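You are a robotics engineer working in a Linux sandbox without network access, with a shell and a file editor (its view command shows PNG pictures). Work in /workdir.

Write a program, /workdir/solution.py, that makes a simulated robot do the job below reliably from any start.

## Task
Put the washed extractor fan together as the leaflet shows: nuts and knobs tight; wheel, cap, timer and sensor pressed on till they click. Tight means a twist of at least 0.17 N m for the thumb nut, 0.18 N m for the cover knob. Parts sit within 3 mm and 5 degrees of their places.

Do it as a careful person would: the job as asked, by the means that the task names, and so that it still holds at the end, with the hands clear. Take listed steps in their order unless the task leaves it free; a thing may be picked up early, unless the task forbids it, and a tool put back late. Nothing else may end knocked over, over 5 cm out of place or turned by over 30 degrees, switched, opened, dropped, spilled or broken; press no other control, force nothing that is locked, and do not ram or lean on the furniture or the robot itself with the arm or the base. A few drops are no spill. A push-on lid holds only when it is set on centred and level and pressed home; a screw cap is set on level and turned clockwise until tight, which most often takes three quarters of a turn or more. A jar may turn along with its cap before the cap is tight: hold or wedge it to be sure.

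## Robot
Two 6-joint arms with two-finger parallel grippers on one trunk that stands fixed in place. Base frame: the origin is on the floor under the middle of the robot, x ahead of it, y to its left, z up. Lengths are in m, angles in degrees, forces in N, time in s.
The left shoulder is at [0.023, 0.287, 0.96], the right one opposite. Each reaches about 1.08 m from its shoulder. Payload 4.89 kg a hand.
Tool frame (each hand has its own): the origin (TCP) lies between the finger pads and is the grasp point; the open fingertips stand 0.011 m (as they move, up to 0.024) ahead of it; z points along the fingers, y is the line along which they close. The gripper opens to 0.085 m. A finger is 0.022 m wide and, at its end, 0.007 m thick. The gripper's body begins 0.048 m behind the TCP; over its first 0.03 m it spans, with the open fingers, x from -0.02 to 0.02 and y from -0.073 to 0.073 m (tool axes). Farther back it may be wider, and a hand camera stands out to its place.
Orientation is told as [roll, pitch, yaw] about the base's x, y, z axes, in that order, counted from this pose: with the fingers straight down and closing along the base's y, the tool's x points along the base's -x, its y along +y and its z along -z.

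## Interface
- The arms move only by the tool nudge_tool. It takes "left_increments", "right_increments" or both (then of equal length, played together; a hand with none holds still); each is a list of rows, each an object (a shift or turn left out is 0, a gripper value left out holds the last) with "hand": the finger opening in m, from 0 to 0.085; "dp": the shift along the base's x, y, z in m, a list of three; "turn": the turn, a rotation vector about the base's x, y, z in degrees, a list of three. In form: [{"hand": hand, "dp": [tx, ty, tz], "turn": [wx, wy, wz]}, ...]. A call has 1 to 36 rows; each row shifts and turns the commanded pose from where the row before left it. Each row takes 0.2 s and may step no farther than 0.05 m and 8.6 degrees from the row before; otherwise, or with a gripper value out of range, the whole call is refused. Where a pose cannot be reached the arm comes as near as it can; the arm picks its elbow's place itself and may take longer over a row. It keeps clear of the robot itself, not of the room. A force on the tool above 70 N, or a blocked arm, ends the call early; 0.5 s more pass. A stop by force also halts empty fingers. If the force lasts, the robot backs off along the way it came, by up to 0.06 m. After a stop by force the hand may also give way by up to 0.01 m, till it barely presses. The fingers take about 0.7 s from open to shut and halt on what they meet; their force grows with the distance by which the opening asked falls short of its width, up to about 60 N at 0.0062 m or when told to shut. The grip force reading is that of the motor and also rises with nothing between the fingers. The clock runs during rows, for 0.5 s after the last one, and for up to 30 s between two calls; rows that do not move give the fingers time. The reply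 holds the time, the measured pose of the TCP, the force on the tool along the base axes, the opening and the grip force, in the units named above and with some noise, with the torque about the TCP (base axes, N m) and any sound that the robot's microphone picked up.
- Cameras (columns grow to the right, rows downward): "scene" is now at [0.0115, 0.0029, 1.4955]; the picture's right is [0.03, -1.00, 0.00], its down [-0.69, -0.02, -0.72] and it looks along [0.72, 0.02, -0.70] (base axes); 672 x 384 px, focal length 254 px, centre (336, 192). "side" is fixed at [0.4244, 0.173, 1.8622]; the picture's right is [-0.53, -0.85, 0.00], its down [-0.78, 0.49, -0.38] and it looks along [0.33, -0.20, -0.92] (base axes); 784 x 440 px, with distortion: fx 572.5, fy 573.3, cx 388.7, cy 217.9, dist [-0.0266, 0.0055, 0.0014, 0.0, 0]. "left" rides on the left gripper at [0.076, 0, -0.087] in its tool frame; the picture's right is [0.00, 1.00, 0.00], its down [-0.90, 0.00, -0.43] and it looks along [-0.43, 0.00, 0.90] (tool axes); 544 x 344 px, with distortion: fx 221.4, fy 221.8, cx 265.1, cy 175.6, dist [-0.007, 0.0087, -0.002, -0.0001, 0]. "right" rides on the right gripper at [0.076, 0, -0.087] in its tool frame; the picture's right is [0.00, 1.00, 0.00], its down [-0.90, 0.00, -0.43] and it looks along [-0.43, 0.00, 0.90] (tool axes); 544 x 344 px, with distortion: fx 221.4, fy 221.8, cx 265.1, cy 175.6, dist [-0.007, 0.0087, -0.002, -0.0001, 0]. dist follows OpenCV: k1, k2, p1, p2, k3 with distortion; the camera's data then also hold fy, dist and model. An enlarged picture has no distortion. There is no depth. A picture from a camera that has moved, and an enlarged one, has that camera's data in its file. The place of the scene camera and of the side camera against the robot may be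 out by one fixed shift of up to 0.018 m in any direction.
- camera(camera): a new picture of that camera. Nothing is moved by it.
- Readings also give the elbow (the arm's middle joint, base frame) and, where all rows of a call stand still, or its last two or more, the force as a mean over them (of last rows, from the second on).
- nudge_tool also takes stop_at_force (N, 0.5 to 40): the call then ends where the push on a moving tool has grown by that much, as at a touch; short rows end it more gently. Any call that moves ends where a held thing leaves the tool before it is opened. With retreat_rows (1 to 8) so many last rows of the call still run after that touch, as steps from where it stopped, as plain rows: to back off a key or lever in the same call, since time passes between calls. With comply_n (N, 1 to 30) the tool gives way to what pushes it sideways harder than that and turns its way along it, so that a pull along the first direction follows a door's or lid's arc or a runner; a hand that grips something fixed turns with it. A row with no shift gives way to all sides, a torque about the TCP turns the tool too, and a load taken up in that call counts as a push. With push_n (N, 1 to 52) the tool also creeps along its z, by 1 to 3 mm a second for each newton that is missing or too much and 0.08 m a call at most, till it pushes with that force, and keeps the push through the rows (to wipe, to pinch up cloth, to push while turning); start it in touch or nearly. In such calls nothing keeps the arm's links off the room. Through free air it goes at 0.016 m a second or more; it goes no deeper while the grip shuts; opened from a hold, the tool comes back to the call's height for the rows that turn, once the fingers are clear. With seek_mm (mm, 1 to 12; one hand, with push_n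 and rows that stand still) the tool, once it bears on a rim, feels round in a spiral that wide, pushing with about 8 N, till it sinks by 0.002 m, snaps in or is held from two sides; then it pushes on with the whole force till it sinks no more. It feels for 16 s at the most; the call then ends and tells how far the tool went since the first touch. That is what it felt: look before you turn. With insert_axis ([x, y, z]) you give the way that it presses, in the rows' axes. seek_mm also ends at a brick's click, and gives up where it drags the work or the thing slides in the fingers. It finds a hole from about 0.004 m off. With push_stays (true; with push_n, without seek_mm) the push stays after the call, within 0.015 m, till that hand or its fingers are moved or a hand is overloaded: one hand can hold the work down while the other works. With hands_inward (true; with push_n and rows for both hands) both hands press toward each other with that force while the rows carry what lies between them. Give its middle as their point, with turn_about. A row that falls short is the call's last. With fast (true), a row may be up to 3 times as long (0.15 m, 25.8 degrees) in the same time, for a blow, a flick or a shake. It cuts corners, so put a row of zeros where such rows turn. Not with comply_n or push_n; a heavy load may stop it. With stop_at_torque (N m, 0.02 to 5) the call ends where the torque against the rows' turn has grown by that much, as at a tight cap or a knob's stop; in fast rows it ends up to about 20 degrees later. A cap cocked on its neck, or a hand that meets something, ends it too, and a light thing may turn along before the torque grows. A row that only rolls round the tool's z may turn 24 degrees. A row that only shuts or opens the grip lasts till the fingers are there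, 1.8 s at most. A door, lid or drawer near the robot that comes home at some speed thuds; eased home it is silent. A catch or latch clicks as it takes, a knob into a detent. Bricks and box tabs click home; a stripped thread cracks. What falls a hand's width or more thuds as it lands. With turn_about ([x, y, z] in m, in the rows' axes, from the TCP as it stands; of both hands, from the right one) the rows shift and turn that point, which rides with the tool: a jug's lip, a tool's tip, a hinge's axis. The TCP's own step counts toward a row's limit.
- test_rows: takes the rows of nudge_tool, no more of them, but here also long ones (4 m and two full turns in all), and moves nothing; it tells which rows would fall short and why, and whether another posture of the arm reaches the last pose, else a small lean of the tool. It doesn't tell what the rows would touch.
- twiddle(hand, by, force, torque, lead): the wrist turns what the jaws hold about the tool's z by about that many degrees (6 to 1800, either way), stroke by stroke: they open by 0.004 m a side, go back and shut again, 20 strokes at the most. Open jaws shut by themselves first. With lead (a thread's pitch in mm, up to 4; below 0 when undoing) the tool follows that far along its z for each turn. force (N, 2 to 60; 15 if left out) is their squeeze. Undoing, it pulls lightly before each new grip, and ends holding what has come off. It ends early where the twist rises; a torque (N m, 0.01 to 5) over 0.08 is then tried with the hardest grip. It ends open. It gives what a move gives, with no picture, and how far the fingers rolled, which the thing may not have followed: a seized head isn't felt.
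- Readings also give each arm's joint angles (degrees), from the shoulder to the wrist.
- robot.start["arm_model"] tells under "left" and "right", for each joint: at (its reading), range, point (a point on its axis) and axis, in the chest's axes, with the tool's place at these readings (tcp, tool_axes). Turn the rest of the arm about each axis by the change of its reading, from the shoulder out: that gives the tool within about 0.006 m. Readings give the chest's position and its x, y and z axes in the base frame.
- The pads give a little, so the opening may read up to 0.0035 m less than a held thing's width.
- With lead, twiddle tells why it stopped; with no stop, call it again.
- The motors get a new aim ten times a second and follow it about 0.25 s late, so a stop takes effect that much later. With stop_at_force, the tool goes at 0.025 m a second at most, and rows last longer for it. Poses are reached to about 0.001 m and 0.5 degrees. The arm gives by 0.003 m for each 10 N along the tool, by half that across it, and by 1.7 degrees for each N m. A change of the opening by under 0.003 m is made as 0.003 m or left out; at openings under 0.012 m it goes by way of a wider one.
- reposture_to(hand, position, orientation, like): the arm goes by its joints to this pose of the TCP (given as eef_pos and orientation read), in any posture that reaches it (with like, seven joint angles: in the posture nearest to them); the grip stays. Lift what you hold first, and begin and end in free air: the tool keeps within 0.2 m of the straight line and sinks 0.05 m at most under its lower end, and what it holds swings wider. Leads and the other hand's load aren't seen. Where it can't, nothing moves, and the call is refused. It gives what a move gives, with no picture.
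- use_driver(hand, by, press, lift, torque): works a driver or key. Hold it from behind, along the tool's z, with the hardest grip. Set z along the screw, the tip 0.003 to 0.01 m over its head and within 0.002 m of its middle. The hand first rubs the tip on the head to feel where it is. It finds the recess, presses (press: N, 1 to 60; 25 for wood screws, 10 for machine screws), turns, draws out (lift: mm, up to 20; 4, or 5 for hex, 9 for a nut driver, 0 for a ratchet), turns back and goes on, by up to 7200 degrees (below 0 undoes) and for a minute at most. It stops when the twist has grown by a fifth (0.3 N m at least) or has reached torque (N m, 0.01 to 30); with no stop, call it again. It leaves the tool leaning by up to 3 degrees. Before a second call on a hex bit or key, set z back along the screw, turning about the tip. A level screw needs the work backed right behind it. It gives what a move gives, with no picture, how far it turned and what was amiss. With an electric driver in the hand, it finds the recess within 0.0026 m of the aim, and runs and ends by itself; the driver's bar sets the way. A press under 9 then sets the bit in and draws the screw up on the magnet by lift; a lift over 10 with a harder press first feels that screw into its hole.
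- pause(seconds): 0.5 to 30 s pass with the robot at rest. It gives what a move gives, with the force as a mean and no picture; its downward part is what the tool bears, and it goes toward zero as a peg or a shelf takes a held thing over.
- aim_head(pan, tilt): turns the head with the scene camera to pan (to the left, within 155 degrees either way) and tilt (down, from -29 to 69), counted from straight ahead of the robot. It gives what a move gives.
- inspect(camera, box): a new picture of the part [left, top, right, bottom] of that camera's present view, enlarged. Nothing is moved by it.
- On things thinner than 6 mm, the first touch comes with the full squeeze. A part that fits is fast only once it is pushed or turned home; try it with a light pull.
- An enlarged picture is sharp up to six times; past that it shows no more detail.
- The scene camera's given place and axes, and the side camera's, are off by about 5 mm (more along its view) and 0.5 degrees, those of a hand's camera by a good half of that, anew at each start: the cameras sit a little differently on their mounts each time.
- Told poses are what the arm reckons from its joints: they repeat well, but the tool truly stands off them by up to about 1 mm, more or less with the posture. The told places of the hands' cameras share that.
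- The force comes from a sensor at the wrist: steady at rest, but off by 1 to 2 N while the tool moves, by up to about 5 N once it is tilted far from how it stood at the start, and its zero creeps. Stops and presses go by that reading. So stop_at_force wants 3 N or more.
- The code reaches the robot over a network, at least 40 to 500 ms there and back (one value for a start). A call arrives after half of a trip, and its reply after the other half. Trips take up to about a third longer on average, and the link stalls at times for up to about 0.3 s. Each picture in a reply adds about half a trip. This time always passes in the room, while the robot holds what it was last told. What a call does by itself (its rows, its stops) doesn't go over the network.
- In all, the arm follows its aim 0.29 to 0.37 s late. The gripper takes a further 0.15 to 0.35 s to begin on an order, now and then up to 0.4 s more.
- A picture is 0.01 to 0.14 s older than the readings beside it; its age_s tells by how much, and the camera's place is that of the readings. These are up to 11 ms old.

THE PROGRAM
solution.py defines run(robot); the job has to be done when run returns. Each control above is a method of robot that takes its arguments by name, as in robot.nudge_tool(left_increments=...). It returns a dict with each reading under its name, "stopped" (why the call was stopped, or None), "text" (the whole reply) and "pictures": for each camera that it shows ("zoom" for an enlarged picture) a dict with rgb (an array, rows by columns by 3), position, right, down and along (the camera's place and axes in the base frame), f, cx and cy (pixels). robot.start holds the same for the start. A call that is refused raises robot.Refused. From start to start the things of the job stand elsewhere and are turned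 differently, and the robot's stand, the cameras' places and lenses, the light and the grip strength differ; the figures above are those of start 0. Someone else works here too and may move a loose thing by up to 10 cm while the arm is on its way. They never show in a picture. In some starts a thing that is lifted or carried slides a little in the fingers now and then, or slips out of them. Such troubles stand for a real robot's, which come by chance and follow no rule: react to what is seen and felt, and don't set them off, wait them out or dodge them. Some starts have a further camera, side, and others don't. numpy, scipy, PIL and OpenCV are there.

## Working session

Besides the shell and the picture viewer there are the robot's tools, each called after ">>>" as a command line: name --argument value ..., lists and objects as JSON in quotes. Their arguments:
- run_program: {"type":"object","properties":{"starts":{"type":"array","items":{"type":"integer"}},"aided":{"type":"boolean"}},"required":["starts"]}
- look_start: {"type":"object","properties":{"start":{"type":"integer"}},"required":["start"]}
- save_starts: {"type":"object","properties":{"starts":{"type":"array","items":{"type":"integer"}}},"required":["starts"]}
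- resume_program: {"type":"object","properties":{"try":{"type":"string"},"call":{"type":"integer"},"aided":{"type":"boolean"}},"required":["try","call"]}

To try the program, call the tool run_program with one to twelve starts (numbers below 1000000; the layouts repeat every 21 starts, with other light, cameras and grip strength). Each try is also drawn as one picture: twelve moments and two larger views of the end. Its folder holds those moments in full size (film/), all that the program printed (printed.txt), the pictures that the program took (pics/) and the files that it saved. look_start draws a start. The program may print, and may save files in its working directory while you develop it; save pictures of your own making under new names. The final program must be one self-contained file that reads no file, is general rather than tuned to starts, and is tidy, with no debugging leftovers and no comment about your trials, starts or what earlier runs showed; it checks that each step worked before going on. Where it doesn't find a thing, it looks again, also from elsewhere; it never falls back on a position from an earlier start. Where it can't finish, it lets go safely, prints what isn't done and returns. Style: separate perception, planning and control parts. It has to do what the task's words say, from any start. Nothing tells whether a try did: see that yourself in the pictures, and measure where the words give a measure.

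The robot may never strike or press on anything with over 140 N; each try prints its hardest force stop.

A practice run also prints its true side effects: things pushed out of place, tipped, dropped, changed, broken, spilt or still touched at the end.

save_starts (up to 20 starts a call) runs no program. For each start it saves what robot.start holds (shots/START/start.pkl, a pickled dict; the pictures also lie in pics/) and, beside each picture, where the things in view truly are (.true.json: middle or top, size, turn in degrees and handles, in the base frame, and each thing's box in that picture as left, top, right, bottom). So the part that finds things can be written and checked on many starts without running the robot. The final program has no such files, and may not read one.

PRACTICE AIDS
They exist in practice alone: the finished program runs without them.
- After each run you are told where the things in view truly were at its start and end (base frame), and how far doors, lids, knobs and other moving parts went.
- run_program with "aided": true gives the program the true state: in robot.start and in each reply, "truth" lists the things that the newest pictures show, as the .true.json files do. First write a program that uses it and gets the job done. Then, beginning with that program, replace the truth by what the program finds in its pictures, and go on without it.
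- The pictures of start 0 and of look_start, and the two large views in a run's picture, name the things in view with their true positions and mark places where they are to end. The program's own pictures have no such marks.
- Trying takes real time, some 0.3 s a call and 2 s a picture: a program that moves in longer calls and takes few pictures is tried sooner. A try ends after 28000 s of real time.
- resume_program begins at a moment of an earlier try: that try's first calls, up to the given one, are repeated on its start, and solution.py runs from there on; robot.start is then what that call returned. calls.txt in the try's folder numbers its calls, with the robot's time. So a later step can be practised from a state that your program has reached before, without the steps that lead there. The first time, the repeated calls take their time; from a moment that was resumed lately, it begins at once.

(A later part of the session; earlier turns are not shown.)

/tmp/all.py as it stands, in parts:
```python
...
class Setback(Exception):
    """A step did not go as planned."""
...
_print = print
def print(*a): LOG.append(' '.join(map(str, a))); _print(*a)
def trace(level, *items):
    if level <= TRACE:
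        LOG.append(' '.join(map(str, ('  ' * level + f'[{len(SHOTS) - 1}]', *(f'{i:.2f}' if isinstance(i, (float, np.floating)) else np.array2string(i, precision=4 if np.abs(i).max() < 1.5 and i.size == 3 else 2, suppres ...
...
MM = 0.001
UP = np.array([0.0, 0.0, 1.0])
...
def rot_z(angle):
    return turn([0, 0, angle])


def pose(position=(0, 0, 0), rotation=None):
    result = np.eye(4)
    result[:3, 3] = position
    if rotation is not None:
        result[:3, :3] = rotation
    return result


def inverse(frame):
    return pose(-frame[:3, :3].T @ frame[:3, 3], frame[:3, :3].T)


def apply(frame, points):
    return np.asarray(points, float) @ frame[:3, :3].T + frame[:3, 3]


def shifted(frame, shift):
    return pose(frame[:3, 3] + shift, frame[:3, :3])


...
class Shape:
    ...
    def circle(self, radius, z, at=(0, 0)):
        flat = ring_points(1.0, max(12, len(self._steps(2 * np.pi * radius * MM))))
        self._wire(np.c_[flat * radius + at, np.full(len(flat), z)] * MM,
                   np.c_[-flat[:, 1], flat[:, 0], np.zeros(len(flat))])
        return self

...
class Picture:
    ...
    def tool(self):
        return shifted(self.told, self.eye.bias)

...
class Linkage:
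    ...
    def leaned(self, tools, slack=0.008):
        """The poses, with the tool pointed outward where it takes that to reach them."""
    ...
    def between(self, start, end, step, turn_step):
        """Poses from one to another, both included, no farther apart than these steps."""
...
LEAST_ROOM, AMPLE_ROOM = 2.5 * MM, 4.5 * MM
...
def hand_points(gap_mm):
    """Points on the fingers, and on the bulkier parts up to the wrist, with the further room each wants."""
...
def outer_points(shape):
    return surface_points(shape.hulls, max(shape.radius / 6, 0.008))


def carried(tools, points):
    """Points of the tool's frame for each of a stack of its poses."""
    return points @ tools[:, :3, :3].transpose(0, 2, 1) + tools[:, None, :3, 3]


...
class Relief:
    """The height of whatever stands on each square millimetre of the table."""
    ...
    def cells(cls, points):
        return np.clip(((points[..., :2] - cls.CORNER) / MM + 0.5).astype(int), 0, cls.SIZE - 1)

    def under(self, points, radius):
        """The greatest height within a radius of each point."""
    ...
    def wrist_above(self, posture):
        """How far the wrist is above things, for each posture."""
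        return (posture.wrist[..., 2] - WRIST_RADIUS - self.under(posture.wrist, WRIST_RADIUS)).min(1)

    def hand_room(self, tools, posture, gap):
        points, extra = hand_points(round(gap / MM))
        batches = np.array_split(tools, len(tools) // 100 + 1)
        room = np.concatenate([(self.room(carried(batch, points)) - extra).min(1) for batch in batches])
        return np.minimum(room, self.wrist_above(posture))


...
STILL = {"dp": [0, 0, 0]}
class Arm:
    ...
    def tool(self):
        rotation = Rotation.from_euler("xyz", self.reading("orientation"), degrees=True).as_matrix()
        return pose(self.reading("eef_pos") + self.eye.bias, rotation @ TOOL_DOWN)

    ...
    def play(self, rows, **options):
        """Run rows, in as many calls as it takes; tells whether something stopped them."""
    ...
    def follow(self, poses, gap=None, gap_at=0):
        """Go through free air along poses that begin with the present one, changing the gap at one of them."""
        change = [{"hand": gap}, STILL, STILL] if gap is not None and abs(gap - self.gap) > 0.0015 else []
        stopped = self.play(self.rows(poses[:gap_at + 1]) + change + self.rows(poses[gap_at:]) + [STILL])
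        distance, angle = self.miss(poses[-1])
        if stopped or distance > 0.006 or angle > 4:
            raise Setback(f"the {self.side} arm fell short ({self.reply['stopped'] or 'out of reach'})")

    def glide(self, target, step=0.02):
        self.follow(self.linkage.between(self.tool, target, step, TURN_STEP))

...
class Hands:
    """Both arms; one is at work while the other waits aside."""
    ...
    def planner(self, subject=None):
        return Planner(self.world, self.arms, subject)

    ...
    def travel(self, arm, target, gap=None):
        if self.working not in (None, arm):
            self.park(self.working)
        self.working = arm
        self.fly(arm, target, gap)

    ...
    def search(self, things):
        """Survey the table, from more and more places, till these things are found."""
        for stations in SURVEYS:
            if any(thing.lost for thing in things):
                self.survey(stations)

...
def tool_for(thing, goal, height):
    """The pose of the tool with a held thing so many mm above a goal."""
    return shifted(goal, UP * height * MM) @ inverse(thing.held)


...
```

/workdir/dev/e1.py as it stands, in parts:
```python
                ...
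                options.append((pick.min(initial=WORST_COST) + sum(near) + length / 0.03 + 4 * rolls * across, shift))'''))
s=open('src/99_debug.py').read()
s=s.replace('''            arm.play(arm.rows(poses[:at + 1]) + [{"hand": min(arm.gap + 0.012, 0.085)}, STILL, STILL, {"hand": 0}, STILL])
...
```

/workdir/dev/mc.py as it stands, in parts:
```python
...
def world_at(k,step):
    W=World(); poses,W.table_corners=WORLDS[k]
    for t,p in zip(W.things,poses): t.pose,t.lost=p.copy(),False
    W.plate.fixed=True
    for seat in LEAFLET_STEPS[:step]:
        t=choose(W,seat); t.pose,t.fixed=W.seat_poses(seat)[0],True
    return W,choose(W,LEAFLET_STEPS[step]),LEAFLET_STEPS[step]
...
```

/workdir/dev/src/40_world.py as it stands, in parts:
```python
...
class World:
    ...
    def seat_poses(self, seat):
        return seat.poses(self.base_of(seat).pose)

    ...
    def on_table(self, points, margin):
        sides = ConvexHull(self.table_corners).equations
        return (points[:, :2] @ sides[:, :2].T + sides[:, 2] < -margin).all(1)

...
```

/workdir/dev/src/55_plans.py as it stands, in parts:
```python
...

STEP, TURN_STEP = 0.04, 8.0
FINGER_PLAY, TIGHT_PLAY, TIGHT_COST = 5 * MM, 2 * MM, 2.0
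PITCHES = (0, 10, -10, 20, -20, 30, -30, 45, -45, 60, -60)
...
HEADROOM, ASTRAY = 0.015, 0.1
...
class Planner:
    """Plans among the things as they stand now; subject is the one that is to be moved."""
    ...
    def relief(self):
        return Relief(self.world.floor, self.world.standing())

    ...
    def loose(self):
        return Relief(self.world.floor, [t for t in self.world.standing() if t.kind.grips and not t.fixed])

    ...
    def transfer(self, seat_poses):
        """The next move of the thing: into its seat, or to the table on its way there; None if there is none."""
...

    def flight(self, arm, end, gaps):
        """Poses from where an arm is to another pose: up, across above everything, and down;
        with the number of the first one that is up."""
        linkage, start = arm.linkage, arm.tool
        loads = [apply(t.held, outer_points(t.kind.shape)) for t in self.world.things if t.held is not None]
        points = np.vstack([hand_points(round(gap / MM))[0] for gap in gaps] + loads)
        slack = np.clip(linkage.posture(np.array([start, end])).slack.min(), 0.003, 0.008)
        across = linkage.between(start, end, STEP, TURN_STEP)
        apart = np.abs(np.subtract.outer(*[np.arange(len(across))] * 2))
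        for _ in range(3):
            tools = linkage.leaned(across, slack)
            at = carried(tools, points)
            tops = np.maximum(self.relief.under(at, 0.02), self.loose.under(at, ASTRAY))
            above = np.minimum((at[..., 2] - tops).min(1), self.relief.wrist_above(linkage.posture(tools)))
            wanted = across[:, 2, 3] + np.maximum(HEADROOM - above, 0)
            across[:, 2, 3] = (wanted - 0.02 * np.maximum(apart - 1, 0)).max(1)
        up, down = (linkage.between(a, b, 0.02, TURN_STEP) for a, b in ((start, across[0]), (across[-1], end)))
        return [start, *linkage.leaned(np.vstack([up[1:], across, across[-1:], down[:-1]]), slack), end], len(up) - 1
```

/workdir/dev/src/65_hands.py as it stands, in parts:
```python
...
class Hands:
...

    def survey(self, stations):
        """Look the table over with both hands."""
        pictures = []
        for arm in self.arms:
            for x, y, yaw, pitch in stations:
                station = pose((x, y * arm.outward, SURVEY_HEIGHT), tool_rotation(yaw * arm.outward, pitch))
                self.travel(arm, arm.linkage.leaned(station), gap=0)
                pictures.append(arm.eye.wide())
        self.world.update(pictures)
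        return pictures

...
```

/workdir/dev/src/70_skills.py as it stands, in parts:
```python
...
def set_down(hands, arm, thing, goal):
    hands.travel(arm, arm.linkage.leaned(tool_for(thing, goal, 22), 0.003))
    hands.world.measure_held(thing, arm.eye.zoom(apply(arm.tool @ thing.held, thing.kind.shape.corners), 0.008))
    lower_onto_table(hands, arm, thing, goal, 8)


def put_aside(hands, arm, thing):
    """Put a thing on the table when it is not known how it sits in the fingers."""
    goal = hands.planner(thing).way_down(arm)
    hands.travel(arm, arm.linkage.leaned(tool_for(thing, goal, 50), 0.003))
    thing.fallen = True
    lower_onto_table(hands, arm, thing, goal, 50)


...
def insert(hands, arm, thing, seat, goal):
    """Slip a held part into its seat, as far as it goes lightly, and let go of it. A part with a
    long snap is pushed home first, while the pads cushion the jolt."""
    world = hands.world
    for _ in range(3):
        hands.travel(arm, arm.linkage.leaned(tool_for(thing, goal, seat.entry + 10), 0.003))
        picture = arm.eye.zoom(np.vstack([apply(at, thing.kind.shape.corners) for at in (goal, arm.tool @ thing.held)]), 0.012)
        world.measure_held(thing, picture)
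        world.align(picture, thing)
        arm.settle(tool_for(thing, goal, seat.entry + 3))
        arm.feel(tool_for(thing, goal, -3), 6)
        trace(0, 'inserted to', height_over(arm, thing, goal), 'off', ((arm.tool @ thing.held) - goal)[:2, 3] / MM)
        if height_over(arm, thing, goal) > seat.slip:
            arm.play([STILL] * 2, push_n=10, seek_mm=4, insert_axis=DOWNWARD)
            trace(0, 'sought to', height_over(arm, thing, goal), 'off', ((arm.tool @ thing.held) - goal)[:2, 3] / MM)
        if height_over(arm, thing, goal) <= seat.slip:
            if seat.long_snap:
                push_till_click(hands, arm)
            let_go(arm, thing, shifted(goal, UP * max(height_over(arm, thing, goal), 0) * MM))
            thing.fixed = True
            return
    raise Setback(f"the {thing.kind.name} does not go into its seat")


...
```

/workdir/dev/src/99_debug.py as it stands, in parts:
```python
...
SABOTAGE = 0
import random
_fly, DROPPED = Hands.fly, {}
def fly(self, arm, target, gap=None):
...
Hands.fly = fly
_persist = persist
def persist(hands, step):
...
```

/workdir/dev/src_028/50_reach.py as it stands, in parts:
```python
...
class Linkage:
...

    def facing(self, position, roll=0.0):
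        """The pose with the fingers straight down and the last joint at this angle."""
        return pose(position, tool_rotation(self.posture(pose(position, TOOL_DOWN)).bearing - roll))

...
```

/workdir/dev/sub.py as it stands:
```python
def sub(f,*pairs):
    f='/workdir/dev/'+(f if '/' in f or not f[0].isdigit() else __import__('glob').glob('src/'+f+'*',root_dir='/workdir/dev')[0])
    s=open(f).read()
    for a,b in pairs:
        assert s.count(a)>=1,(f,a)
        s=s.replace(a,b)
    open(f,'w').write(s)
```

```bash
cd /workdir/dev; cat > drops.py <<'EOF'
import re,glob,sys
pat=sys.argv[1]; kind=sys.argv[2] if len(sys.argv)>2 else 'both'
for f in sorted(glob.glob(f'/workdir/runs/{pat}/trace.txt')):
    L=open(f).read().split('\n'); part=None
    for i,l in enumerate(L):
        m=re.search(r'\] plan ([a-z ]+?) (left|right).* to (\[.*?\]) .*(True|False)',l)
        if m: part=m[1]; goal=m[3]; seats=m[4][0]
        ev=None
        if 'SABOTAGE' in l and kind!='real':
            m=re.search(r'SABOTAGE [a-z ]+ (\d+) (\d+) (\[.*\])',l); ev=f'S {m[1]}/{m[2]} at {m[3]}'
        elif 'left the tool' in l and 'SABOTAGE' not in ''.join(L[i+1:i+2]) and kind!='sab':
            m=re.search(r'(left|right) [\d.]+ (\d+) .*?(\[.*?\]).*row (\d+)',l); ev=f'R {m[4]}/{m[2]} tcp {m[3]}'
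        if ev:
            out='?'; ex=''
            for k in L[i+1:]:
                m=re.search(r'examine '+part+r' (\[.*?\]) down (\[.*?\]) low (\S+) support (\S+)',k)
                if m and not ex: ex=f"-> {[round(float(x),2) for x in m[1][1:-1].split()]} dz {float(m[2][1:-1].split()[2]):.1f} low {float(m[3]):.0f} sup {m[4]}"
                if 'DONE '+part in k: out='ok'; break
                if k.startswith(('FAILED','Giving')): out=k[:6]+k[-24:]; break
                if ('SABOTAGE' in k or 'left the tool' in k) and k is not L[i+1]: out='(again)'; break
            print(f.split('/')[3][:3]+'/'+f.split('/')[3][9:],part[-6:],seats,re.sub(r'(\d\.\d\d)\d+',r'\1',re.sub(r' +',' ',ev)),ex,out)
EOF
python drops.py '02*' real; python drops.py '030*'
```

```text
021/0 timer T R 7/25 tcp [ 0.85 -0.17 0.87] -> [0.85, -0.19, 0.76] dz -1.0 low 1 sup 0.84 Givinglter, cover, knob, knob.
021/3 motor T R 8/16 tcp [ 0.85 -0.12 0.88] -> [0.89, -0.14, 0.73] dz 1.0 low -56 sup 0.28 Givinglter, cover, knob, knob.
022/10 motor T R 7/20 tcp [ 0.88 -0.13 0.85] -> [0.94, -0.2, 0.78] dz -1.0 low 0 sup 0.65 (again)
022/10 motor T R 6/19 tcp [ 0.88 -0.13 0.85] -> [0.93, -0.2, 0.78] dz -1.0 low 0 sup 0.70 ok
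022/10 sensor F R 26/41 tcp [ 0.67 -0.30 0.84] -> [0.73, -0.26, 0.75] dz -0.0 low 0 sup 0.52 ok
022/12 wheel T R 3/3 tcp [0.76 0.01 0.87]  ok
022/12 cover T R 12/26 tcp [0.80 0.20 1.01] -> [0.83, 0.27, 0.8] dz -1.0 low 0 sup 0.90 ok
027/13 timer F R 28/39 tcp [ 0.71 -0.14 0.89] -> [0.75, -0.42, 0.76] dz 1.0 low -1 sup 0.83 ok
027/13 filter T R 13/22 tcp [0.71 0.02 0.94] -> [0.57, -0.1, 0.81] dz 0.1 low 39 sup 0.34 Givinglter, cover, knob, knob.
027/15 mb nut T R 10/14 tcp [ 0.81 -0.08 0.85] -> [0.76, -0.16, 0.75] dz 0.0 low 0 sup 0.77 Givinglter, cover, knob, knob.
027/19 timer F R 11/35 tcp [ 0.63 -0.01 0.84 ] -> [0.58, -0.02, 0.76] dz 1.0 low -2 sup 0.78 (again)
027/19 timer T R 8/24 tcp [ 0.68 -0.08 0.92] -> [0.7, -0.08, 0.75] dz -0.0 low -0 sup 0.81 ok
027/3 motor T R 6/16 tcp [ 0.90 -0.16 0.87] -> [0.95, -0.2, 0.78] dz -1.0 low 1 sup 0.76 ok
027/3 wheel T R 8/17 tcp [ 0.92 -0.05 0.89] -> [0.94, -0.04, 0.76] dz -1.0 low -0 sup 0.85 ok
028/15 cover T R 9/26 tcp [0.86 0.23 1.00] -> [0.88, 0.26, 0.8] dz -1.0 low 0 sup 0.87 ok
028/25 sensor F R 24/39 tcp [ 0.76 -0.17 0.84] -> [0.8, -0.14, 0.75] dz 0.0 low 1 sup 0.60 ok
028/25 filter T R 11/35 tcp [ 0.82 -0.09 0.94] -> [0.79, -0.1, 0.75] dz -0.0 low -0 sup 0.75 Givinglter, cover, knob, knob.
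028/28 timer F R 18/20 tcp [ 0.82 -0.27 0.79] -> [0.84, -0.26, 0.76] dz -1.0 low 0 sup 0.82 ok
028/3 wheel T R 5/5 tcp [0, 0, -1]  ok
028/4 sensor T R 15/23 tcp [0.84 0.09 0.91] -> [0.81, 0.0, 0.79] dz -0.0 low 39 sup 0.69 Givinglter, cover, knob, knob.
030/0 motor T S 26/28 at [0.81 0.01 0.79] -> [0.87, -0.2, 0.78] dz -1.0 low 0 sup 0.75 ok
030/0 mb nut T S 6/23 at [ 0.87 -0.21 0.89] -> [0.91, -0.28, 0.75] dz -1.0 low -0 sup 0.87 (again)
030/0 mb nut T R 5/23 tcp [ 0.91 -0.28 0.85] -> [0.93, -0.33, 0.75] dz 1.0 low -0 sup 0.88 (again)
030/0 mb nut F R 5/8 tcp [ 0.88 -0.28 0.79] -> [0.91, -0.28, 0.75] dz -0.0 low 0 sup 0.85 ok
030/0 wheel T S 15/22 at [0.81 0.01 0.89]  FAILEDel is nowhere to be seen
030/0 sensor F S 13/22 at [ 0.69 -0.24 0.78] -> [0.68, -0.29, 0.75] dz 0.0 low -4 sup 0.59 ok
030/0 filter T S 10/22 at [ 0.77 -0.05 0.89 ] -> [0.77, -0.2, 0.75] dz -0.0 low 0 sup 0.82 ok
030/0 knob T S 6/17 at [0.73 0.19 0.89] -> [0.66, 0.28, 0.75] dz 1.0 low 0 sup 0.71 ok
030/0 knob T S 7/22 at [0.78 0.16 0.89] -> [0.61, 0.11, 0.78] dz -0.4 low 22 sup 0.26 FAILEDob is nowhere to be seen
030/1 motor T S 10/15 at [0.81 0.06 0.80] -> [0.94, -0.04, 0.77] dz -0.0 low -0 sup 0.68 ok
030/1 mb nut T S 7/16 at [0.85 0.03 0.85] -> [0.87, -0.11, 0.75] dz -1.0 low -1 sup 0.89 ok
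030/1 mb nut T S 11/16 at [0.77 0.06 0.82]  FAILEDut is nowhere to be seen
030/1 sensor F S 16/29 at [0.72 0.21 0.85] -> [0.75, 0.26, 0.75] dz 0.3 low 0 sup 0.55 ok
030/1 timer F S 6/15 at [ 0.71 -0.14 0.77]  (again)
030/1 timer F R 3/26 tcp [ 0.73 -0.15 0.81 ] -> [0.74, -0.14, 0.75] dz -0.0 low -0 sup 0.83 ok
030/1 filter T S 14/29 at [ 0.76 -0.06 0.89] -> [0.72, -0.17, 0.75] dz 0.0 low 0 sup 0.80 ok
030/1 knob T S 9/18 at [0.76 0.18 0.89] -> [0.83, 0.16, 0.75] dz -0.2 low -1 sup 0.48 FAILEDob is nowhere to be seen
030/10 motor T S 9/21 at [ 0.81 -0.05 0.82 ] -> [0.95, -0.11, 0.76] dz 0.0 low 0 sup 0.62 ok
030/10 mb nut T S 7/14 at [0.80 0.01 0.83] -> [0.95, 0.01, 0.75] dz 1.0 low 0 sup 0.88 ok
030/10 mb nut T S 14/20 at [0.72 0.01 0.85] -> [0.61, 0.09, 0.75] dz -1.0 low 0 sup 0.88 ok
030/10 cap T S 6/22 at [ 0.76 -0.28 0.86] -> [0.75, -0.45, 0.75] dz -0.0 low 0 sup 0.79 ok
030/10 cover T S 13/27 at [0.78 0.05 0.89] -> [0.95, 0.19, 0.82] dz -0.0 low -0 sup 0.82 FAILEDdoes not get to its seat
030/10 knob T S 8/19 at [0.71 0.03 0.89] -> [0.73, 0.15, 0.75] dz -1.0 low -3 sup 0.66 (again)
030/10 knob T R 6/18 tcp [ 0.72 -0.19 0.87] -> [0.73, -0.22, 0.75] dz 1.0 low 1 sup 0.71 (again)
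030/10 knob T R 11/27 tcp [ 0.74 -0.16 0.85] -> [0.81, -0.02, 0.76] dz -0.1 low 10 sup 0.17 ok
030/11 mb nut T S 13/19 at [0.80 0.01 0.85] -> [0.91, 0.05, 0.75] dz -1.0 low -1 sup 0.85 ok
030/11 sensor F S 8/20 at [ 0.69 -0.18 0.76 ] -> [0.68, -0.2, 0.75] dz 0.0 low 0 sup 0.48 ok
030/11 cover T S 17/26 at [ 0.76 -0.00 0.87] -> [0.78, 0.16, 0.85] dz 0.1 low -11 sup 0.28 FAILEDer is nowhere to be seen
030/11 knob T S 9/21 at [0.73 0.09 0.89] -> [0.57, 0.07, 0.75] dz -0.0 low 0 sup 0.24 FAILEDell short (out of reach)
030/12 motor T S 6/17 at [ 0.83 -0.01 0.82] -> [0.99, -0.08, 0.76] dz 0.0 low 0 sup 0.66 FAILEDor is nowhere to be seen
030/12 mb nut T S 14/16 at [0.80 0.01 0.82] -> [0.77, 0.03, 0.78] dz -0.8 low 27 sup 0.53 FAILEDt close on the thumb nut
030/12 mb nut T S 10/16 at [0.72 0.01 0.82] -> [0.68, -0.1, 0.77] dz -1.0 low 23 sup 0.84 ok
030/2 motor T S 19/26 at [0.76 0.06 0.84] -> [0.64, 0.22, 0.79] dz 1.0 low 4 sup 0.19 ok
030/2 mb nut T S 4/14 at [ 0.83 -0.04 0.83] -> [0.86, -0.15, 0.75] dz -1.0 low 0 sup 0.88 ok
030/2 wheel T S 10/21 at [ 0.80 -0.03 0.89] -> [0.85, -0.17, 0.76] dz -1.0 low -1 sup 0.80 ok
030/2 filter T S 20/23 at [ 0.73 -0.00 0.79]  (again)
030/2 filter T R 3/21 tcp [ 0.72 -0.00 0.89 ] -> [0.58, -0.06, 0.8] dz 1.0 low 33 sup 0.28 FAILEDer is nowhere to be seen
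030/2 cover T S 15/31 at [0.79 0.12 0.89] -> [0.97, 0.33, 0.8] dz 1.0 low -3 sup 0.71 FAILEDdoes not get to its seat
030/2 knob T S 14/21 at [ 0.76 -0.04 0.89] -> [0.81, 0.04, 0.78] dz 0.7 low 25 sup 0.28 FAILEDob is nowhere to be seen
030/5 mb nut T S 13/17 at [ 0.77 -0.03 0.82] -> [0.76, -0.07, 0.78] dz -0.7 low 26 sup 0.49 ok
030/5 wheel T S 12/23 at [ 0.82 -0.14 0.89] -> [0.83, -0.3, 0.76] dz -1.0 low -0 sup 0.82 ok
030/5 cap T S 15/21 at [ 0.81 -0.03 0.89] -> [0.87, -0.06, 0.77] dz -1.0 low 24 sup 0.75 FAILEDoes not go into its seat
030/5 sensor F S 8/12 at [ 0.95 -0.23 0.77] -> [1.0, -0.28, 0.75] dz 0.0 low 0 sup 0.81 ok
030/5 timer F S 22/27 at [ 0.83 -0.24 0.78] -> [0.84, -0.29, 0.76] dz -1.0 low -0 sup 0.73 ok
030/5 filter T S 20/23 at [ 0.77 -0.10 0.78] -> [0.61, -0.13, 0.76] dz 1.0 low -8 sup 0.33 FAILEDer is nowhere to be seen
030/5 cover T S 19/29 at [ 0.82 -0.05 0.89] -> [0.75, 0.11, 0.88] dz -0.0 low 0 sup 0.57 FAILEDer is nowhere to be seen
030/6 motor T S 6/21 at [0.84 0.00 0.82] -> [0.91, -0.0, 0.78] dz -1.0 low 1 sup 0.72 ok
030/6 wheel T S 18/20 at [0.76 0.01 0.86 ] -> [0.77, 0.02, 0.85] dz -1.0 low 87 sup 0.32 FAILEDel is nowhere to be seen
030/6 cap T S 9/20 at [ 0.75 -0.08 0.89] -> [0.74, -0.18, 0.75] dz -1.0 low 0 sup 0.92 ok
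030/6 filter T S 8/22 at [ 0.71 -0.12 0.89] -> [0.61, -0.26, 0.75] dz 0.0 low 0 sup 0.83 ok
030/6 cover T S 11/26 at [0.77 0.11 0.89] -> [0.78, 0.3, 0.78] dz 1.0 low -15 sup 0.56 ok
030/6 knob T S 11/18 at [0.76 0.09 0.89] -> [0.56, 0.07, 0.76] dz 0.1 low 1 sup 0.22 FAILEDob is nowhere to be seen
030/6 knob T S 11/22 at [0.73 0.05 0.89] -> [0.7, 0.19, 0.75] dz -1.0 low 0 sup 0.89 ok
030/8 mb nut T S 10/22 at [0.79 0.00 0.89] -> [0.78, -0.12, 0.75] dz -1.0 low 0 sup 0.90 ok
030/8 mb nut T S 12/20 at [0.72 0.06 0.86] -> [0.65, -0.12, 0.75] dz -0.0 low 1 sup 0.79 ok
030/8 timer F S 8/11 at [ 0.65 -0.17 0.77] -> [0.67, -0.22, 0.76] dz -1.0 low 1 sup 0.83 ok
030/8 knob T S 11/18 at [0.76 0.14 0.89] -> [0.56, 0.1, 0.76] dz 0.0 low 2 sup 0.27 FAILEDob is nowhere to be seen
030/9 motor T S 5/27 at [ 0.70 -0.15 0.87] -> [0.76, -0.22, 0.76] dz -0.0 low 0 sup 0.66 ok
030/9 mb nut T S 12/16 at [0.80 0.06 0.82] -> [1.01, 0.01, 0.75] dz 1.0 low -0 sup 0.85 ok
030/9 mb nut T S 5/23 at [ 0.71 -0.28 0.80] -> [0.72, -0.4, 0.75] dz -1.0 low -0 sup 0.90 ok
030/9 wheel T S 15/21 at [0.76 0.06 0.89] -> [0.8, 0.0, 0.78] dz 1.0 low 26 sup 0.83 FAILED way to get at the wheel
030/9 sensor F S 16/21 at [ 0.64 -0.15 0.77] -> [0.67, -0.16, 0.75] dz 0.0 low -0 sup 0.62 ok
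030/9 timer F S 11/15 at [ 0.76 -0.14 0.77 ]  (again)
030/9 timer F R 3/19 tcp [ 0.78 -0.15 0.83] -> [0.79, -0.17, 0.75] dz -0.0 low -1 sup 0.75 FAILEDdoes not get to its seat
030/9 knob T S 19/22 at [ 0.76 -0.04 0.88] -> [0.56, -0.03, 0.75] dz 0.1 low -1 sup 0.23 FAILEDob is nowhere to be seen
```

```bash
cd /workdir/dev; python - <<'EOF'
s=open('src/55_plans.py').read()
i=s.index('    def flight(self, arm, end, gaps):')
s=s[:i]+'''    def _raised(self, linkage, across, points, slack, climb, astray):
        """Poses raised till some points of the hand pass above everything, also above loose things
        that have strayed so far. From one pose to the next they climb by so much at most."""
        apart = np.abs(np.subtract.outer(*[np.arange(len(across))] * 2))
        for _ in range(3):
            tools = linkage.leaned(across, slack)
            at = carried(tools, points)
            tops = np.maximum(self.relief.under(at, 0.02), self.loose.under(at, astray))
            above = np.minimum((at[..., 2] - tops).min(1), self.relief.wrist_above(linkage.posture(tools)))
            wanted = across[:, 2, 3] + np.maximum(HEADROOM - above, 0)
            across[:, 2, 3] = (wanted - climb * np.maximum(apart - 1, 0)).max(1)
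        return across

    @staticmethod
    def _joined(linkage, start, across, end, slack):
        """A whole way, up to the poses across and down from them; with the number of the first one that is up."""
        up, down = (linkage.between(a, b, 0.02, TURN_STEP) for a, b in ((start, across[0]), (across[-1], end)))
        return [start, *linkage.leaned(np.vstack([up[1:], across, across[-1:], down[:-1]]), slack), end], len(up) - 1

    def flight(self, arm, end, gaps):
        """The way of an empty hand to a pose, well above everything."""
        linkage, start = arm.linkage, arm.tool
        points = np.vstack([hand_points(round(gap / MM))[0] for gap in gaps])
        slack = linkage.slack_for(start, end)
        across = self._raised(linkage, linkage.between(start, end, STEP, TURN_STEP), points, slack, 0.02, ASTRAY)
        return self._joined(linkage, start, across, end, slack)

    def _lanes(self, arm, end, load):
        """Level runs that end in a pose and just pass things; the first one is that pose alone."""
        lanes = [end[None]]
        for angle in range(0, 360, 30):
            tools = np.array([shifted(end, rot_z(angle)[:, 0] * far) for far in np.arange(0, 0.125, 0.005)])
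            posture = arm.linkage.posture(tools)
            room = np.minimum(self.relief.hand_room(tools, posture, arm.gap), self.relief.room(carried(tools, load)).min(1))
            clear = np.cumprod((room >= AMPLE_ROOM - MM) & (posture.slack > 0.002)).sum()
            if clear > 8:
                lanes.append(tools[:clear:3][::-1])
        return lanes

    def _fall_risk(self, poses, load):
        """A measure of the harm that it would do to lose a load anywhere along some poses."""
        at = carried(np.array(poses), load)
        middles = at.mean(1)
        harm = (0.05 + ((at[..., 2].min(1) - self.world.floor) / 0.1) ** 2 + 0.5 * ~self.world.on_table(middles, 0.05)
                + 5 * (self.relief.under(middles, 0.02) - self.world.floor))
        return harm[1:] @ np.maximum(np.linalg.norm(np.diff(middles, axis=0), axis=1) / STEP, 1)

    def carry(self, arm, end):
        """The way of a hand that holds the thing to a pose: low, and round things rather than over them."""
        linkage, start, ways = arm.linkage, arm.tool, []
        load = apply(self.subject.held, outer_points(self.subject.kind.shape))
        points, slack = np.vstack([hand_points(round(arm.gap / MM))[0], load]), linkage.slack_for(start, end)
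        for lane, bulge in product(self._lanes(arm, end, load), BULGES):
            across = linkage.between(start, lane[0], CARRY_STEP / math.hypot(1, 2.5 * bulge), TURN_STEP)
            aside = bulge * np.cross(lane[0, :3, 3] - start[:3, 3], UP)
            across[:, :3, 3] += np.sin(np.linspace(0, np.pi, len(across)))[:, None] * aside
            across[1:-1, 2, 3] = across[:, 2, 3].min()
            across = self._raised(linkage, across, points, slack, 2 * CARRY_STEP, 0.03)
            lean = np.linalg.norm((linkage.leaned(across, slack) - across)[:, :3, 2], axis=1).max()
            poses = [*self._joined(linkage, start, across, lane[0], slack)[0], *lane]
            ways.append((self._fall_risk(poses, load) + 10 * lean, poses))
        return min(ways, key=lambda way: way[0])[1]
'''
s=s.replace('STEP, TURN_STEP = 0.04, 8.0\n','STEP, CARRY_STEP, TURN_STEP = 0.04, 0.03, 8.0\nBULGES = (0, 0.2, -0.2, 0.4, -0.4, 0.6, -0.6)\n')
open('src/55_plans.py','w').write(s)
from sub import sub
sub('50',('''    def facing(self''','''    def slack_for(self, start, end):
        """How much reach to spare on the way between two poses."""
        return np.clip(self.posture(np.array([start, end])).slack.min(), 0.003, 0.008)

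    def facing(self'''))
sub('65',('''    def survey(self, stations):''','''    def carry(self, arm, thing, target):
        arm.follow(self.planner(thing).carry(arm, arm.linkage.leaned(target, 0.003)))

    def survey(self, stations):'''))
sub('70',('hands.travel(arm, arm.linkage.leaned(tool_for(thing, goal, 22), 0.003))','hands.carry(arm, thing, tool_for(thing, goal, 22))'),
('hands.travel(arm, arm.linkage.leaned(tool_for(thing, goal, 50), 0.003))','hands.carry(arm, thing, tool_for(thing, goal, 50))'),
('''    for _ in range(3):
        hands.travel(arm, arm.linkage.leaned(tool_for(thing, goal, seat.entry + 10), 0.003))
''','''    hands.carry(arm, thing, tool_for(thing, goal, seat.entry + 10))
    for _ in range(3):
'''),
('''            thing.fixed = True
            return
''','''            thing.fixed = True
            return
        arm.glide(arm.linkage.leaned(tool_for(thing, goal, seat.entry + 10), 0.003), step=0.01)
'''))
s=open('src/99_debug.py').read()
i,j=s.index('_fly, DROPPED'),s.index('_persist = persist')
s=s[:i]+'''_carry, DROPPED = Hands.carry, {}
def carry(self, arm, thing, target):
    if SABOTAGE and thing not in DROPPED:
        DROPPED[thing] = rng = random.Random(str(arm.tool.round(4).tolist()))
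        if rng.random() < SABOTAGE:
            poses = self.planner(thing).carry(arm, arm.linkage.leaned(target, 0.003))
            rows = [dict(r) for r in arm.rows(poses)] + [dict(STILL) for _ in range(3)]
            at = rng.randrange(1, len(rows) - 3)
            rows[at]["hand"] = min(arm.gap + 0.012, 0.085)
            where = (arm.tool @ thing.held)[:3, 3] + np.sum([r["dp"] for r in rows[:at + 1]], 0)
            arm.play(rows[:at + 4] + [STILL, STILL, {"hand": 0}, STILL])
            trace(0, 'SABOTAGE', thing.kind.name, at, len(rows), where)
            raise Setback("sabotage")
    return _carry(self, arm, thing, target)
Hands.carry = carry
'''+s[j:]
open('src/99_debug.py','w').write(s)
EOF
cat > t_carry.py <<'EOF'
from mc import *
k=int(sys.argv[1]); ims=[]
for step in range(11):
    W,th,seat=world_at(k,step)
    for n in range(4):
        tr=Planner(W,ARMS,th).transfer(W.seat_poses(seat)); arm=tr.arm
        arm.tool,arm.gap=th.pose@tr.grasp,tr.width; th.held=inverse(tr.grasp)
        end=arm.linkage.leaned(tool_for(th,tr.goal,seat.entry+10 if tr.seats else 22),0.003)
        t0=time.time(); pl=Planner(W,ARMS,th); poses=np.array(pl.carry(arm,end)); dt=time.time()-t0
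        load=apply(th.held,outer_points(th.kind.shape)); at=carried(poses,load); low=(at[...,2].min(1)-W.floor)/MM
        dv._print(th.kind.name,arm.side[0],f'{dt:.1f}s risk {pl._fall_risk(poses,load):.1f}',' '.join(f'{h:.0f}' for h in low))
        if tr.seats:
            im=cv2.cvtColor(np.clip((pl.relief.heights-W.floor)/0.16*255,0,255).astype(np.uint8),cv2.COLOR_GRAY2BGR)
            for c,h in zip(Relief.cells(at.mean(1)),low): cv2.circle(im,(int(c[1]),int(c[0])),4,(0,int(np.clip(255-h*1.7,0,255)),int(np.clip(h*1.7+30,0,255))),-1)
            ims.append(cv2.resize(im[250:750,400:1350][::-1,::-1],None,fx=.55,fy=.55,interpolation=cv2.INTER_AREA))
        th.pose,th.held=tr.goal,None
        if tr.seats: break
ims.append(ims[0]*0); cv2.imwrite('/tmp/a.png',np.vstack([np.hstack(ims[i:i+3]) for i in (0,3,6,9)]))
EOF
python t_carry.py 0
```

```text
motor r 0.5s risk 12.6 0 16 32 48 48 48 48 48 48 54 54 54 86 86 86 86 86 86 86 86 68 51 51
thumb nut r 0.4s risk 13.1 0 15 15 15 15 15 15 29 39 47 52 81 81 81 81 81 81 81 81 81 81 81 81 81
thumb nut r 0.8s risk 12.3 0 12 24 24 24 24 24 37 37 38 40 40 51 54 54 86 86 86 86 86 86 86 81 81
wheel l 1.0s risk 28.3 0 13 27 40 40 40 40 54 54 84 86 127 127 127 127 127 127 127 127 122 122
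cap r 1.1s risk 22.5 0 15 15 15 15 15 15 15 15 35 37 39 51 69 110 126 127 127 127 127 127 127 122 122
sensor r 0.7s risk 2.4 0 12 25 25 23 21 20 18 16 15 17 24 33 35 37 40 40 40 22 22
sensor l 0.7s risk 18.1 0 13 27 40 40 40 40 40 40 40 40 39 39 66 67 115 115 115 115 115 115 97 80 63 46 46 46 46 46 46 46 46 46 46
timer r 0.9s risk 4.6 0 13 27 27 25 23 20 18 16 15 15 16 17 20 22 24 24 24 22 22 22 22 22 22 22 22 22 22
timer r 0.3s risk 6.1 0 15 15 15 15 15 15 15 15 15 15 39 53 56 56 56 56 56 56 47 47 47 47 47
filter r 0.5s risk 6.6 0 15 15 15 15 15 15 15 15 39 49 49 49 49 49 49 49 49 49 49 49 49 49 49 49 49
cover l 0.2s risk 51.0 0 17 35 35 35 35 35 35 35 39 39 39 39 76 136 152 152 152 152 152 152 152 152 152 151 151 151 135 118 101 84 67 50 50
knob l 1.1s risk 30.4 0 15 15 64 94 128 141 152 152 152 152 152 152 152 147 147
knob l 1.1s risk 39.0 0 15 15 15 15 15 15 15 15 15 15 15 15 15 15 16 15 15 48 61 62 74 98 138 138 138 138 152 152 152 152 152 152 152 147 147
```

View /tmp/a.png

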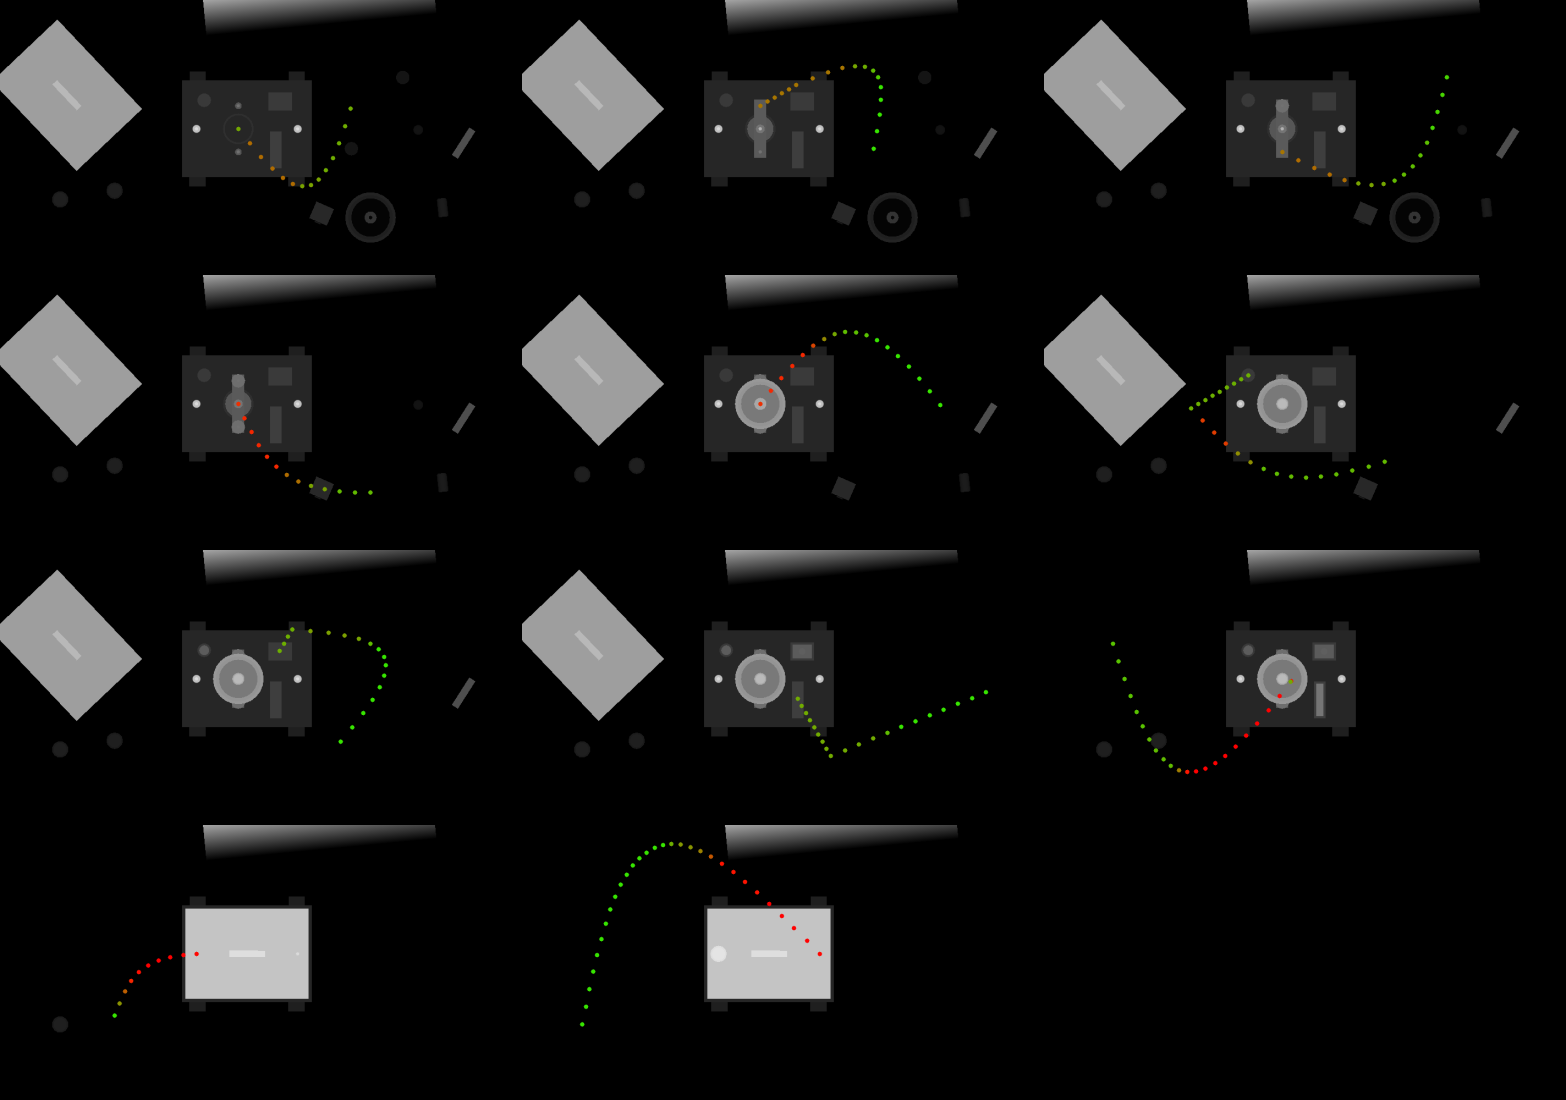

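```bash
cd /workdir/dev; cat > e1.py <<'EOF'
from sub import sub
sub('55',('''            room = np.minimum(self.relief.hand_room(tools, posture, arm.gap), self.relief.room(carried(tools, load)).min(1))
            clear = np.cumprod((room >= AMPLE_ROOM - MM) & (posture.slack > 0.002)).sum()
''','''            at = carried(tools, np.vstack([load, hand_points(round(arm.gap / MM))[0]]))
            room = np.minimum(self.relief.room(at).min(1), (at[..., 2] - self.loose.under(at, 0.03)).min(1))
            clear = np.cumprod((np.minimum(room, self.relief.wrist_above(posture)) > AMPLE_ROOM) & (posture.slack > 0.002)).sum()
'''),
('''        harm = (0.05 + ((at[..., 2].min(1) - self.world.floor) / 0.1) ** 2 + 0.5 * ~self.world.on_table(middles, 0.05)
''','''        near_edge = ~self.world.on_table(middles, 0.04 + self.subject.kind.shape.radius)
        harm = (0.15 + ((at[..., 2].min(1) - self.world.floor) / 0.1) ** 2 * (1 + near_edge) + 0.3 * near_edge
'''),('+ 10 * lean','+ 100 * lean'))
EOF
python e1.py; python - <<'EOF'
import re
def seg(run,start,n,pat,w=170):
    L=open(f'/workdir/runs/{run}/trace.txt').read().split('\n'); i=next(i for i,l in enumerate(L) if re.search(start,l))
    out=[];prev=None
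    for l in L[i:]:
        if re.search(pat,l):
            key=l.split()[:2]
            if key==prev and 'examine' in l: continue
            prev=key; out.append(re.sub(r' +',' ',l)[:w])
    print('==',run); print('\n'.join(out[:n]))
P='plan |examine|Trying|drag|FAILED|measure'
seg('030_start9','SABOTAGE timer',16,P); seg('030_start2','SABOTAGE cover',7,P); seg('030_start12','SABOTAGE motor',9,P+'|suspects')
seg('030_start2','the timer is not where',9,P+'|left 1|left 2|suspects',230)
EOF
```

```text
== 030_start9
Trying again: sabotage
Trying again: something slipped from the right hand
 [173] examine timer [ 0.7883 -0.1715 0.7529] down [-0.0095 0.9996 -0.0277] low -0.77 support 0.75 share 0.85 evidence 278.29
[173] plan timer right cost 7.67 gap 46.00 grasp [ -0.33 0.43 0. -52.3 ] to [ 0.791 -0.1444 0.753 ] [ 1.38 0.79 0. -60. ] False
 [175] measure timer support 0.85 share 0.73 moved [ 0.34 -0.3 ] turn -0.18
[175] plan timer right cost 7.67 gap 46.00 grasp [ -0.33 0.43 0. -52.48] to [ 0.791 -0.1444 0.753 ] [ 1.38 0.79 0. -60. ] False
 [176] measure timer support 0.85 share 0.71 moved [-0.12 -0.09] turn -0.03
 [183] examine timer [ 0.7997 -0.1595 0.7533] down [0.0022 1. 0.0017] low 0.21 support 0.83 share 0.84 evidence 337.33
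[183] plan timer right cost 7.52 gap 46.00 grasp [ 0.09 0.05 0. 29.99] to [ 0.801 -0.1444 0.753 ] [-0.06 0.11 0. 30. ] False
 [185] measure timer support 0.87 share 0.85 moved [-0.04 -0.13] turn -0.02
[185] plan timer right cost 7.52 gap 46.00 grasp [ 0.09 0.05 0. 29.97] to [ 0.801 -0.1444 0.753 ] [-0.06 0.11 0. 30. ] False
 [186] measure timer support 0.84 share 0.82 moved [0.16 0.04] turn -0.20
 [193] examine timer [ 0.8099 -0.1603 0.7532] down [ 0.0031 0.9999 -0.0107] low -0.07 support 0.76 share 0.85 evidence 302.63
[193] plan timer right cost 7.56 gap 46.00 grasp [-0.53 -0.31 0. 30.13] to [ 0.801 -0.1444 0.753 ] [-0.09 0.15 0. 30. ] False
 [195] measure timer support 0.88 share 0.87 moved [ 0.15 -0.12] turn -0.58
[195] plan timer right cost 7.56 gap 46.00 grasp [-0.53 -0.3 0. 29.55] to [ 0.801 -0.1444 0.753 ] [-0.09 0.15 0. 30. ] False
== 030_start2
Trying again: sabotage
 [223] examine cover [0.9672 0.3274 0.7983] down [-0.0167 -0.2389 0.9709] low -3.24 support 0.71 share 0.32 evidence 230.76
 [226] examine cover [0.9659 0.3285 0.7999] down [ 0.0034 -0.237 0.9715] low 0.04 support 0.96 share 0.37 evidence 476.18
[226] drag cover left [0.9659 0.3285 0.7999] [ 0. -10. 0. -0.] [0.0283 0.0283 0. ]
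 [232] examine cover [0.9657 0.3287 0.7996] down [ 0.0027 -0.2375 0.9714] low -0.28 support 0.96 share 0.34 evidence 425.84
 [235] examine cover [0.9659 0.3286 0.7998] down [ 0.002 -0.2371 0.9715] low 0.05 support 0.96 share 0.37 evidence 475.39
[235] drag cover left [0.9659 0.3286 0.7998] [ 0. -10. 0. -0.] [0.0283 0.0283 0. ]
== 030_start12
Trying again: sabotage
 [29] suspects motor [[0.99, -0.084, 0.745], [0.114, -0.168, 0.745], [0.216, -0.158, 0.785], [0.263, -0.149, 0.805], [0.142, -0.391, 0.745], [0.384, -0.13, 0.855]]
 [32] suspects motor [[0.972, -0.08, 0.765]]
 [32] examine motor [ 0.9922 -0.0813 0.7644] down [-0.9673 0.2533 0.0096] low 0.45 support 0.66 share 0.52 evidence 321.92
 [35] suspects motor [[0.974, -0.078, 0.759]]
 [35] examine motor [ 0.9921 -0.0812 0.764 ] down [-0.9675 0.2527 0.0129] low 0.14 support 0.66 share 0.52 evidence 326.46
[35] drag motor right [ 0.9921 -0.0812 0.764 ] [ 5.18 -19.32 0. 15. ] [-0.0346 -0.02 0. ]
 [38] suspects motor [[0.971, -0.065, 0.755], [0.682, -0.177, 0.745], [0.496, -0.112, 0.745], [0.552, -0.121, 0.785]]
 [41] suspects motor [[0.975, -0.062, 0.759]]
== 030_start2
Trying again: the timer is not where it was
[118] plan timer right cost 7.82 gap 46.00 grasp [44.21 -8.4 0. 79.24] to [ 0.73 -0.12 0.74] [ 31.82 31.82 0. -45. ] False
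 [120] measure timer support 0.94 share 0.71 moved [0.53 2. ] turn 179.77
[120] plan timer left cost 7.88 gap 46.00 grasp [-44.17 8.62 0. 78.95] to [0.65 0.23 0.74] [-22.5 -38.97 0. -30. ] False
 [121] measure timer support 0.82 share 0.79 moved [-0.01 -0.39] turn 0.14
 [121] left 1424.80 9 {'stop_at_force': 5} [0.604 0.1101 0.7675] [ 0.5 45.2 79.7] F [ 2.7 -0.6 -1.1] T -0.22 gap 45.90
Trying again: the left arm fell short (out of reach)
Trying again: the left arm fell short (out of reach)
 [122] left 1452.90 37 {'stop_at_force': 3.5} [0.6538 0.2168 0.7881] [ 0. 43.2 -75.1] F [-0.8 -1.4 -0.2] T -0.09 gap 35.90 stopped in row 22: 
```

```bash
cd /workdir/dev; cat > seg.py <<'EOF'
import re,sys
def seg(run,start,n,pat,w=170,back=0):
    L=open(f'/workdir/runs/{run}/trace.txt').read().split('\n'); i=next(i for i,l in enumerate(L) if re.search(start,l))
    out=[];prev=None
    for l in L[i-back:]:
        if re.search(pat,l):
            key=l.split()[:2]
            if key==prev and 'examine' in l: continue
            prev=key; out.append(re.sub(r' +',' ',l)[:w])
    print('==',run); print('\n'.join(out[:n]))
if __name__=='__main__':
    a=sys.argv; seg(a[1],a[2],int(a[3]),a[4] if len(a)>4 else '.',int(a[5]) if len(a)>5 else 170,int(a[6]) if len(a)>6 else 0)
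EOF
python seg.py 030_start2 'left 1424.80' 8 . 420; python seg.py 030_start11 'fell short' 5 . 420 3; python seg.py 030_start5 'right arm fell short' 5 . 420 3; python seg.py 030_start12 '\[41\] suspects' 3
```

```text
== 030_start2
 [121] left 1424.80 9 {'stop_at_force': 5} [0.604 0.1101 0.7675] [ 0.5 45.2 79.7] F [ 2.7 -0.6 -1.1] T -0.22 gap 45.90
 [122] held timer [-0.09 -0.12 -0. 0. 1.94 -0.1 ] support 0.87 share 0.67 | free [-0.33 -0.1 0.65 0.01 3.58 -0.15] 0.86
Trying again: the left arm fell short (out of reach)
Trying again: the left arm fell short (out of reach)
 [122] left 1452.90 37 {'stop_at_force': 3.5} [0.6538 0.2168 0.7881] [ 0. 43.2 -75.1] F [-0.8 -1.4 -0.2] T -0.09 gap 35.90 stopped in row 22: 
 [125] confirm cover score 0.94 shown 0.80 support 0.84 share 0.59 moved [ 0.29 -0.27]
 [125] confirm knob score 0.72 shown 1.00 support 0.78 share 0.64 moved [-0.27 -0.3 ]
 [125] suspects timer [[0.664, 0.267, 0.745]]
== 030_start11
[291] plan knob left cost 0.51 gap 39.30 grasp [ -0.01 0. 0. -15.96] to [ 0.7655 -0.0923 0.8635] [ -0.15 -0.25 0. -29.86] True
 [293] measure knob support 0.87 share 0.63 moved [ 0. -0.02] turn -0.10
[293] plan knob left cost 0.51 gap 39.30 grasp [ -0.01 0. 0. -16.06] to [ 0.7655 -0.0923 0.8635] [ -0.15 -0.25 0. -29.86] True
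Trying again: the left arm fell short (out of reach)
[293] plan knob left cost 0.51 gap 39.30 grasp [ -0.01 0. 0. -16.06] to [ 0.7655 -0.0923 0.8635] [ -0.15 -0.25 0. -29.86] True
== 030_start5
 [470] right 4081.20 8 {'stop_at_force': 5} [0.6671 0.2263 0.7674] [-0.2 -0.3 50.9] F [-0.8 2.1 1.5] T 0.00 gap 38.70 stops so far: 5, the hardest at 86 N
 [470] right 4083.40 3 [0.6671 0.2263 0.7676] [-0.2 -0.3 50.9] F [-0.8 2.1 1.5] T 0.01 gap 29.60 stops so far: 5, the hardest at 86 N
 [470] right 4088.70 21 [ 0.8141 -0.1413 0.929 ] [ 1. 0. 14.7] F [-4.4 6.2 27.9] T 0.02 gap 29.60 stops so far: 5, the hardest at 86 N
Trying again: the right arm fell short (out of reach)
 [470] right 4093.10 15 [ 0.8098 -0.2507 0.8022] [-1. 0.2 -0.1] F [-1.2 2.2 1.1] T 0.02 gap 29.60 stops so far: 5, the hardest at 86 N
== 030_start12
 [41] suspects motor [[0.975, -0.062, 0.759]]
 [41] examine motor [ 1.001 -0.0641 0.7611] down [-0.9912 0.098 0.0888] low -1.43 support 0.37 share 0.51 evidence -38.39
 [44] suspects motor [[0.693, -0.177, 0.744]]
```

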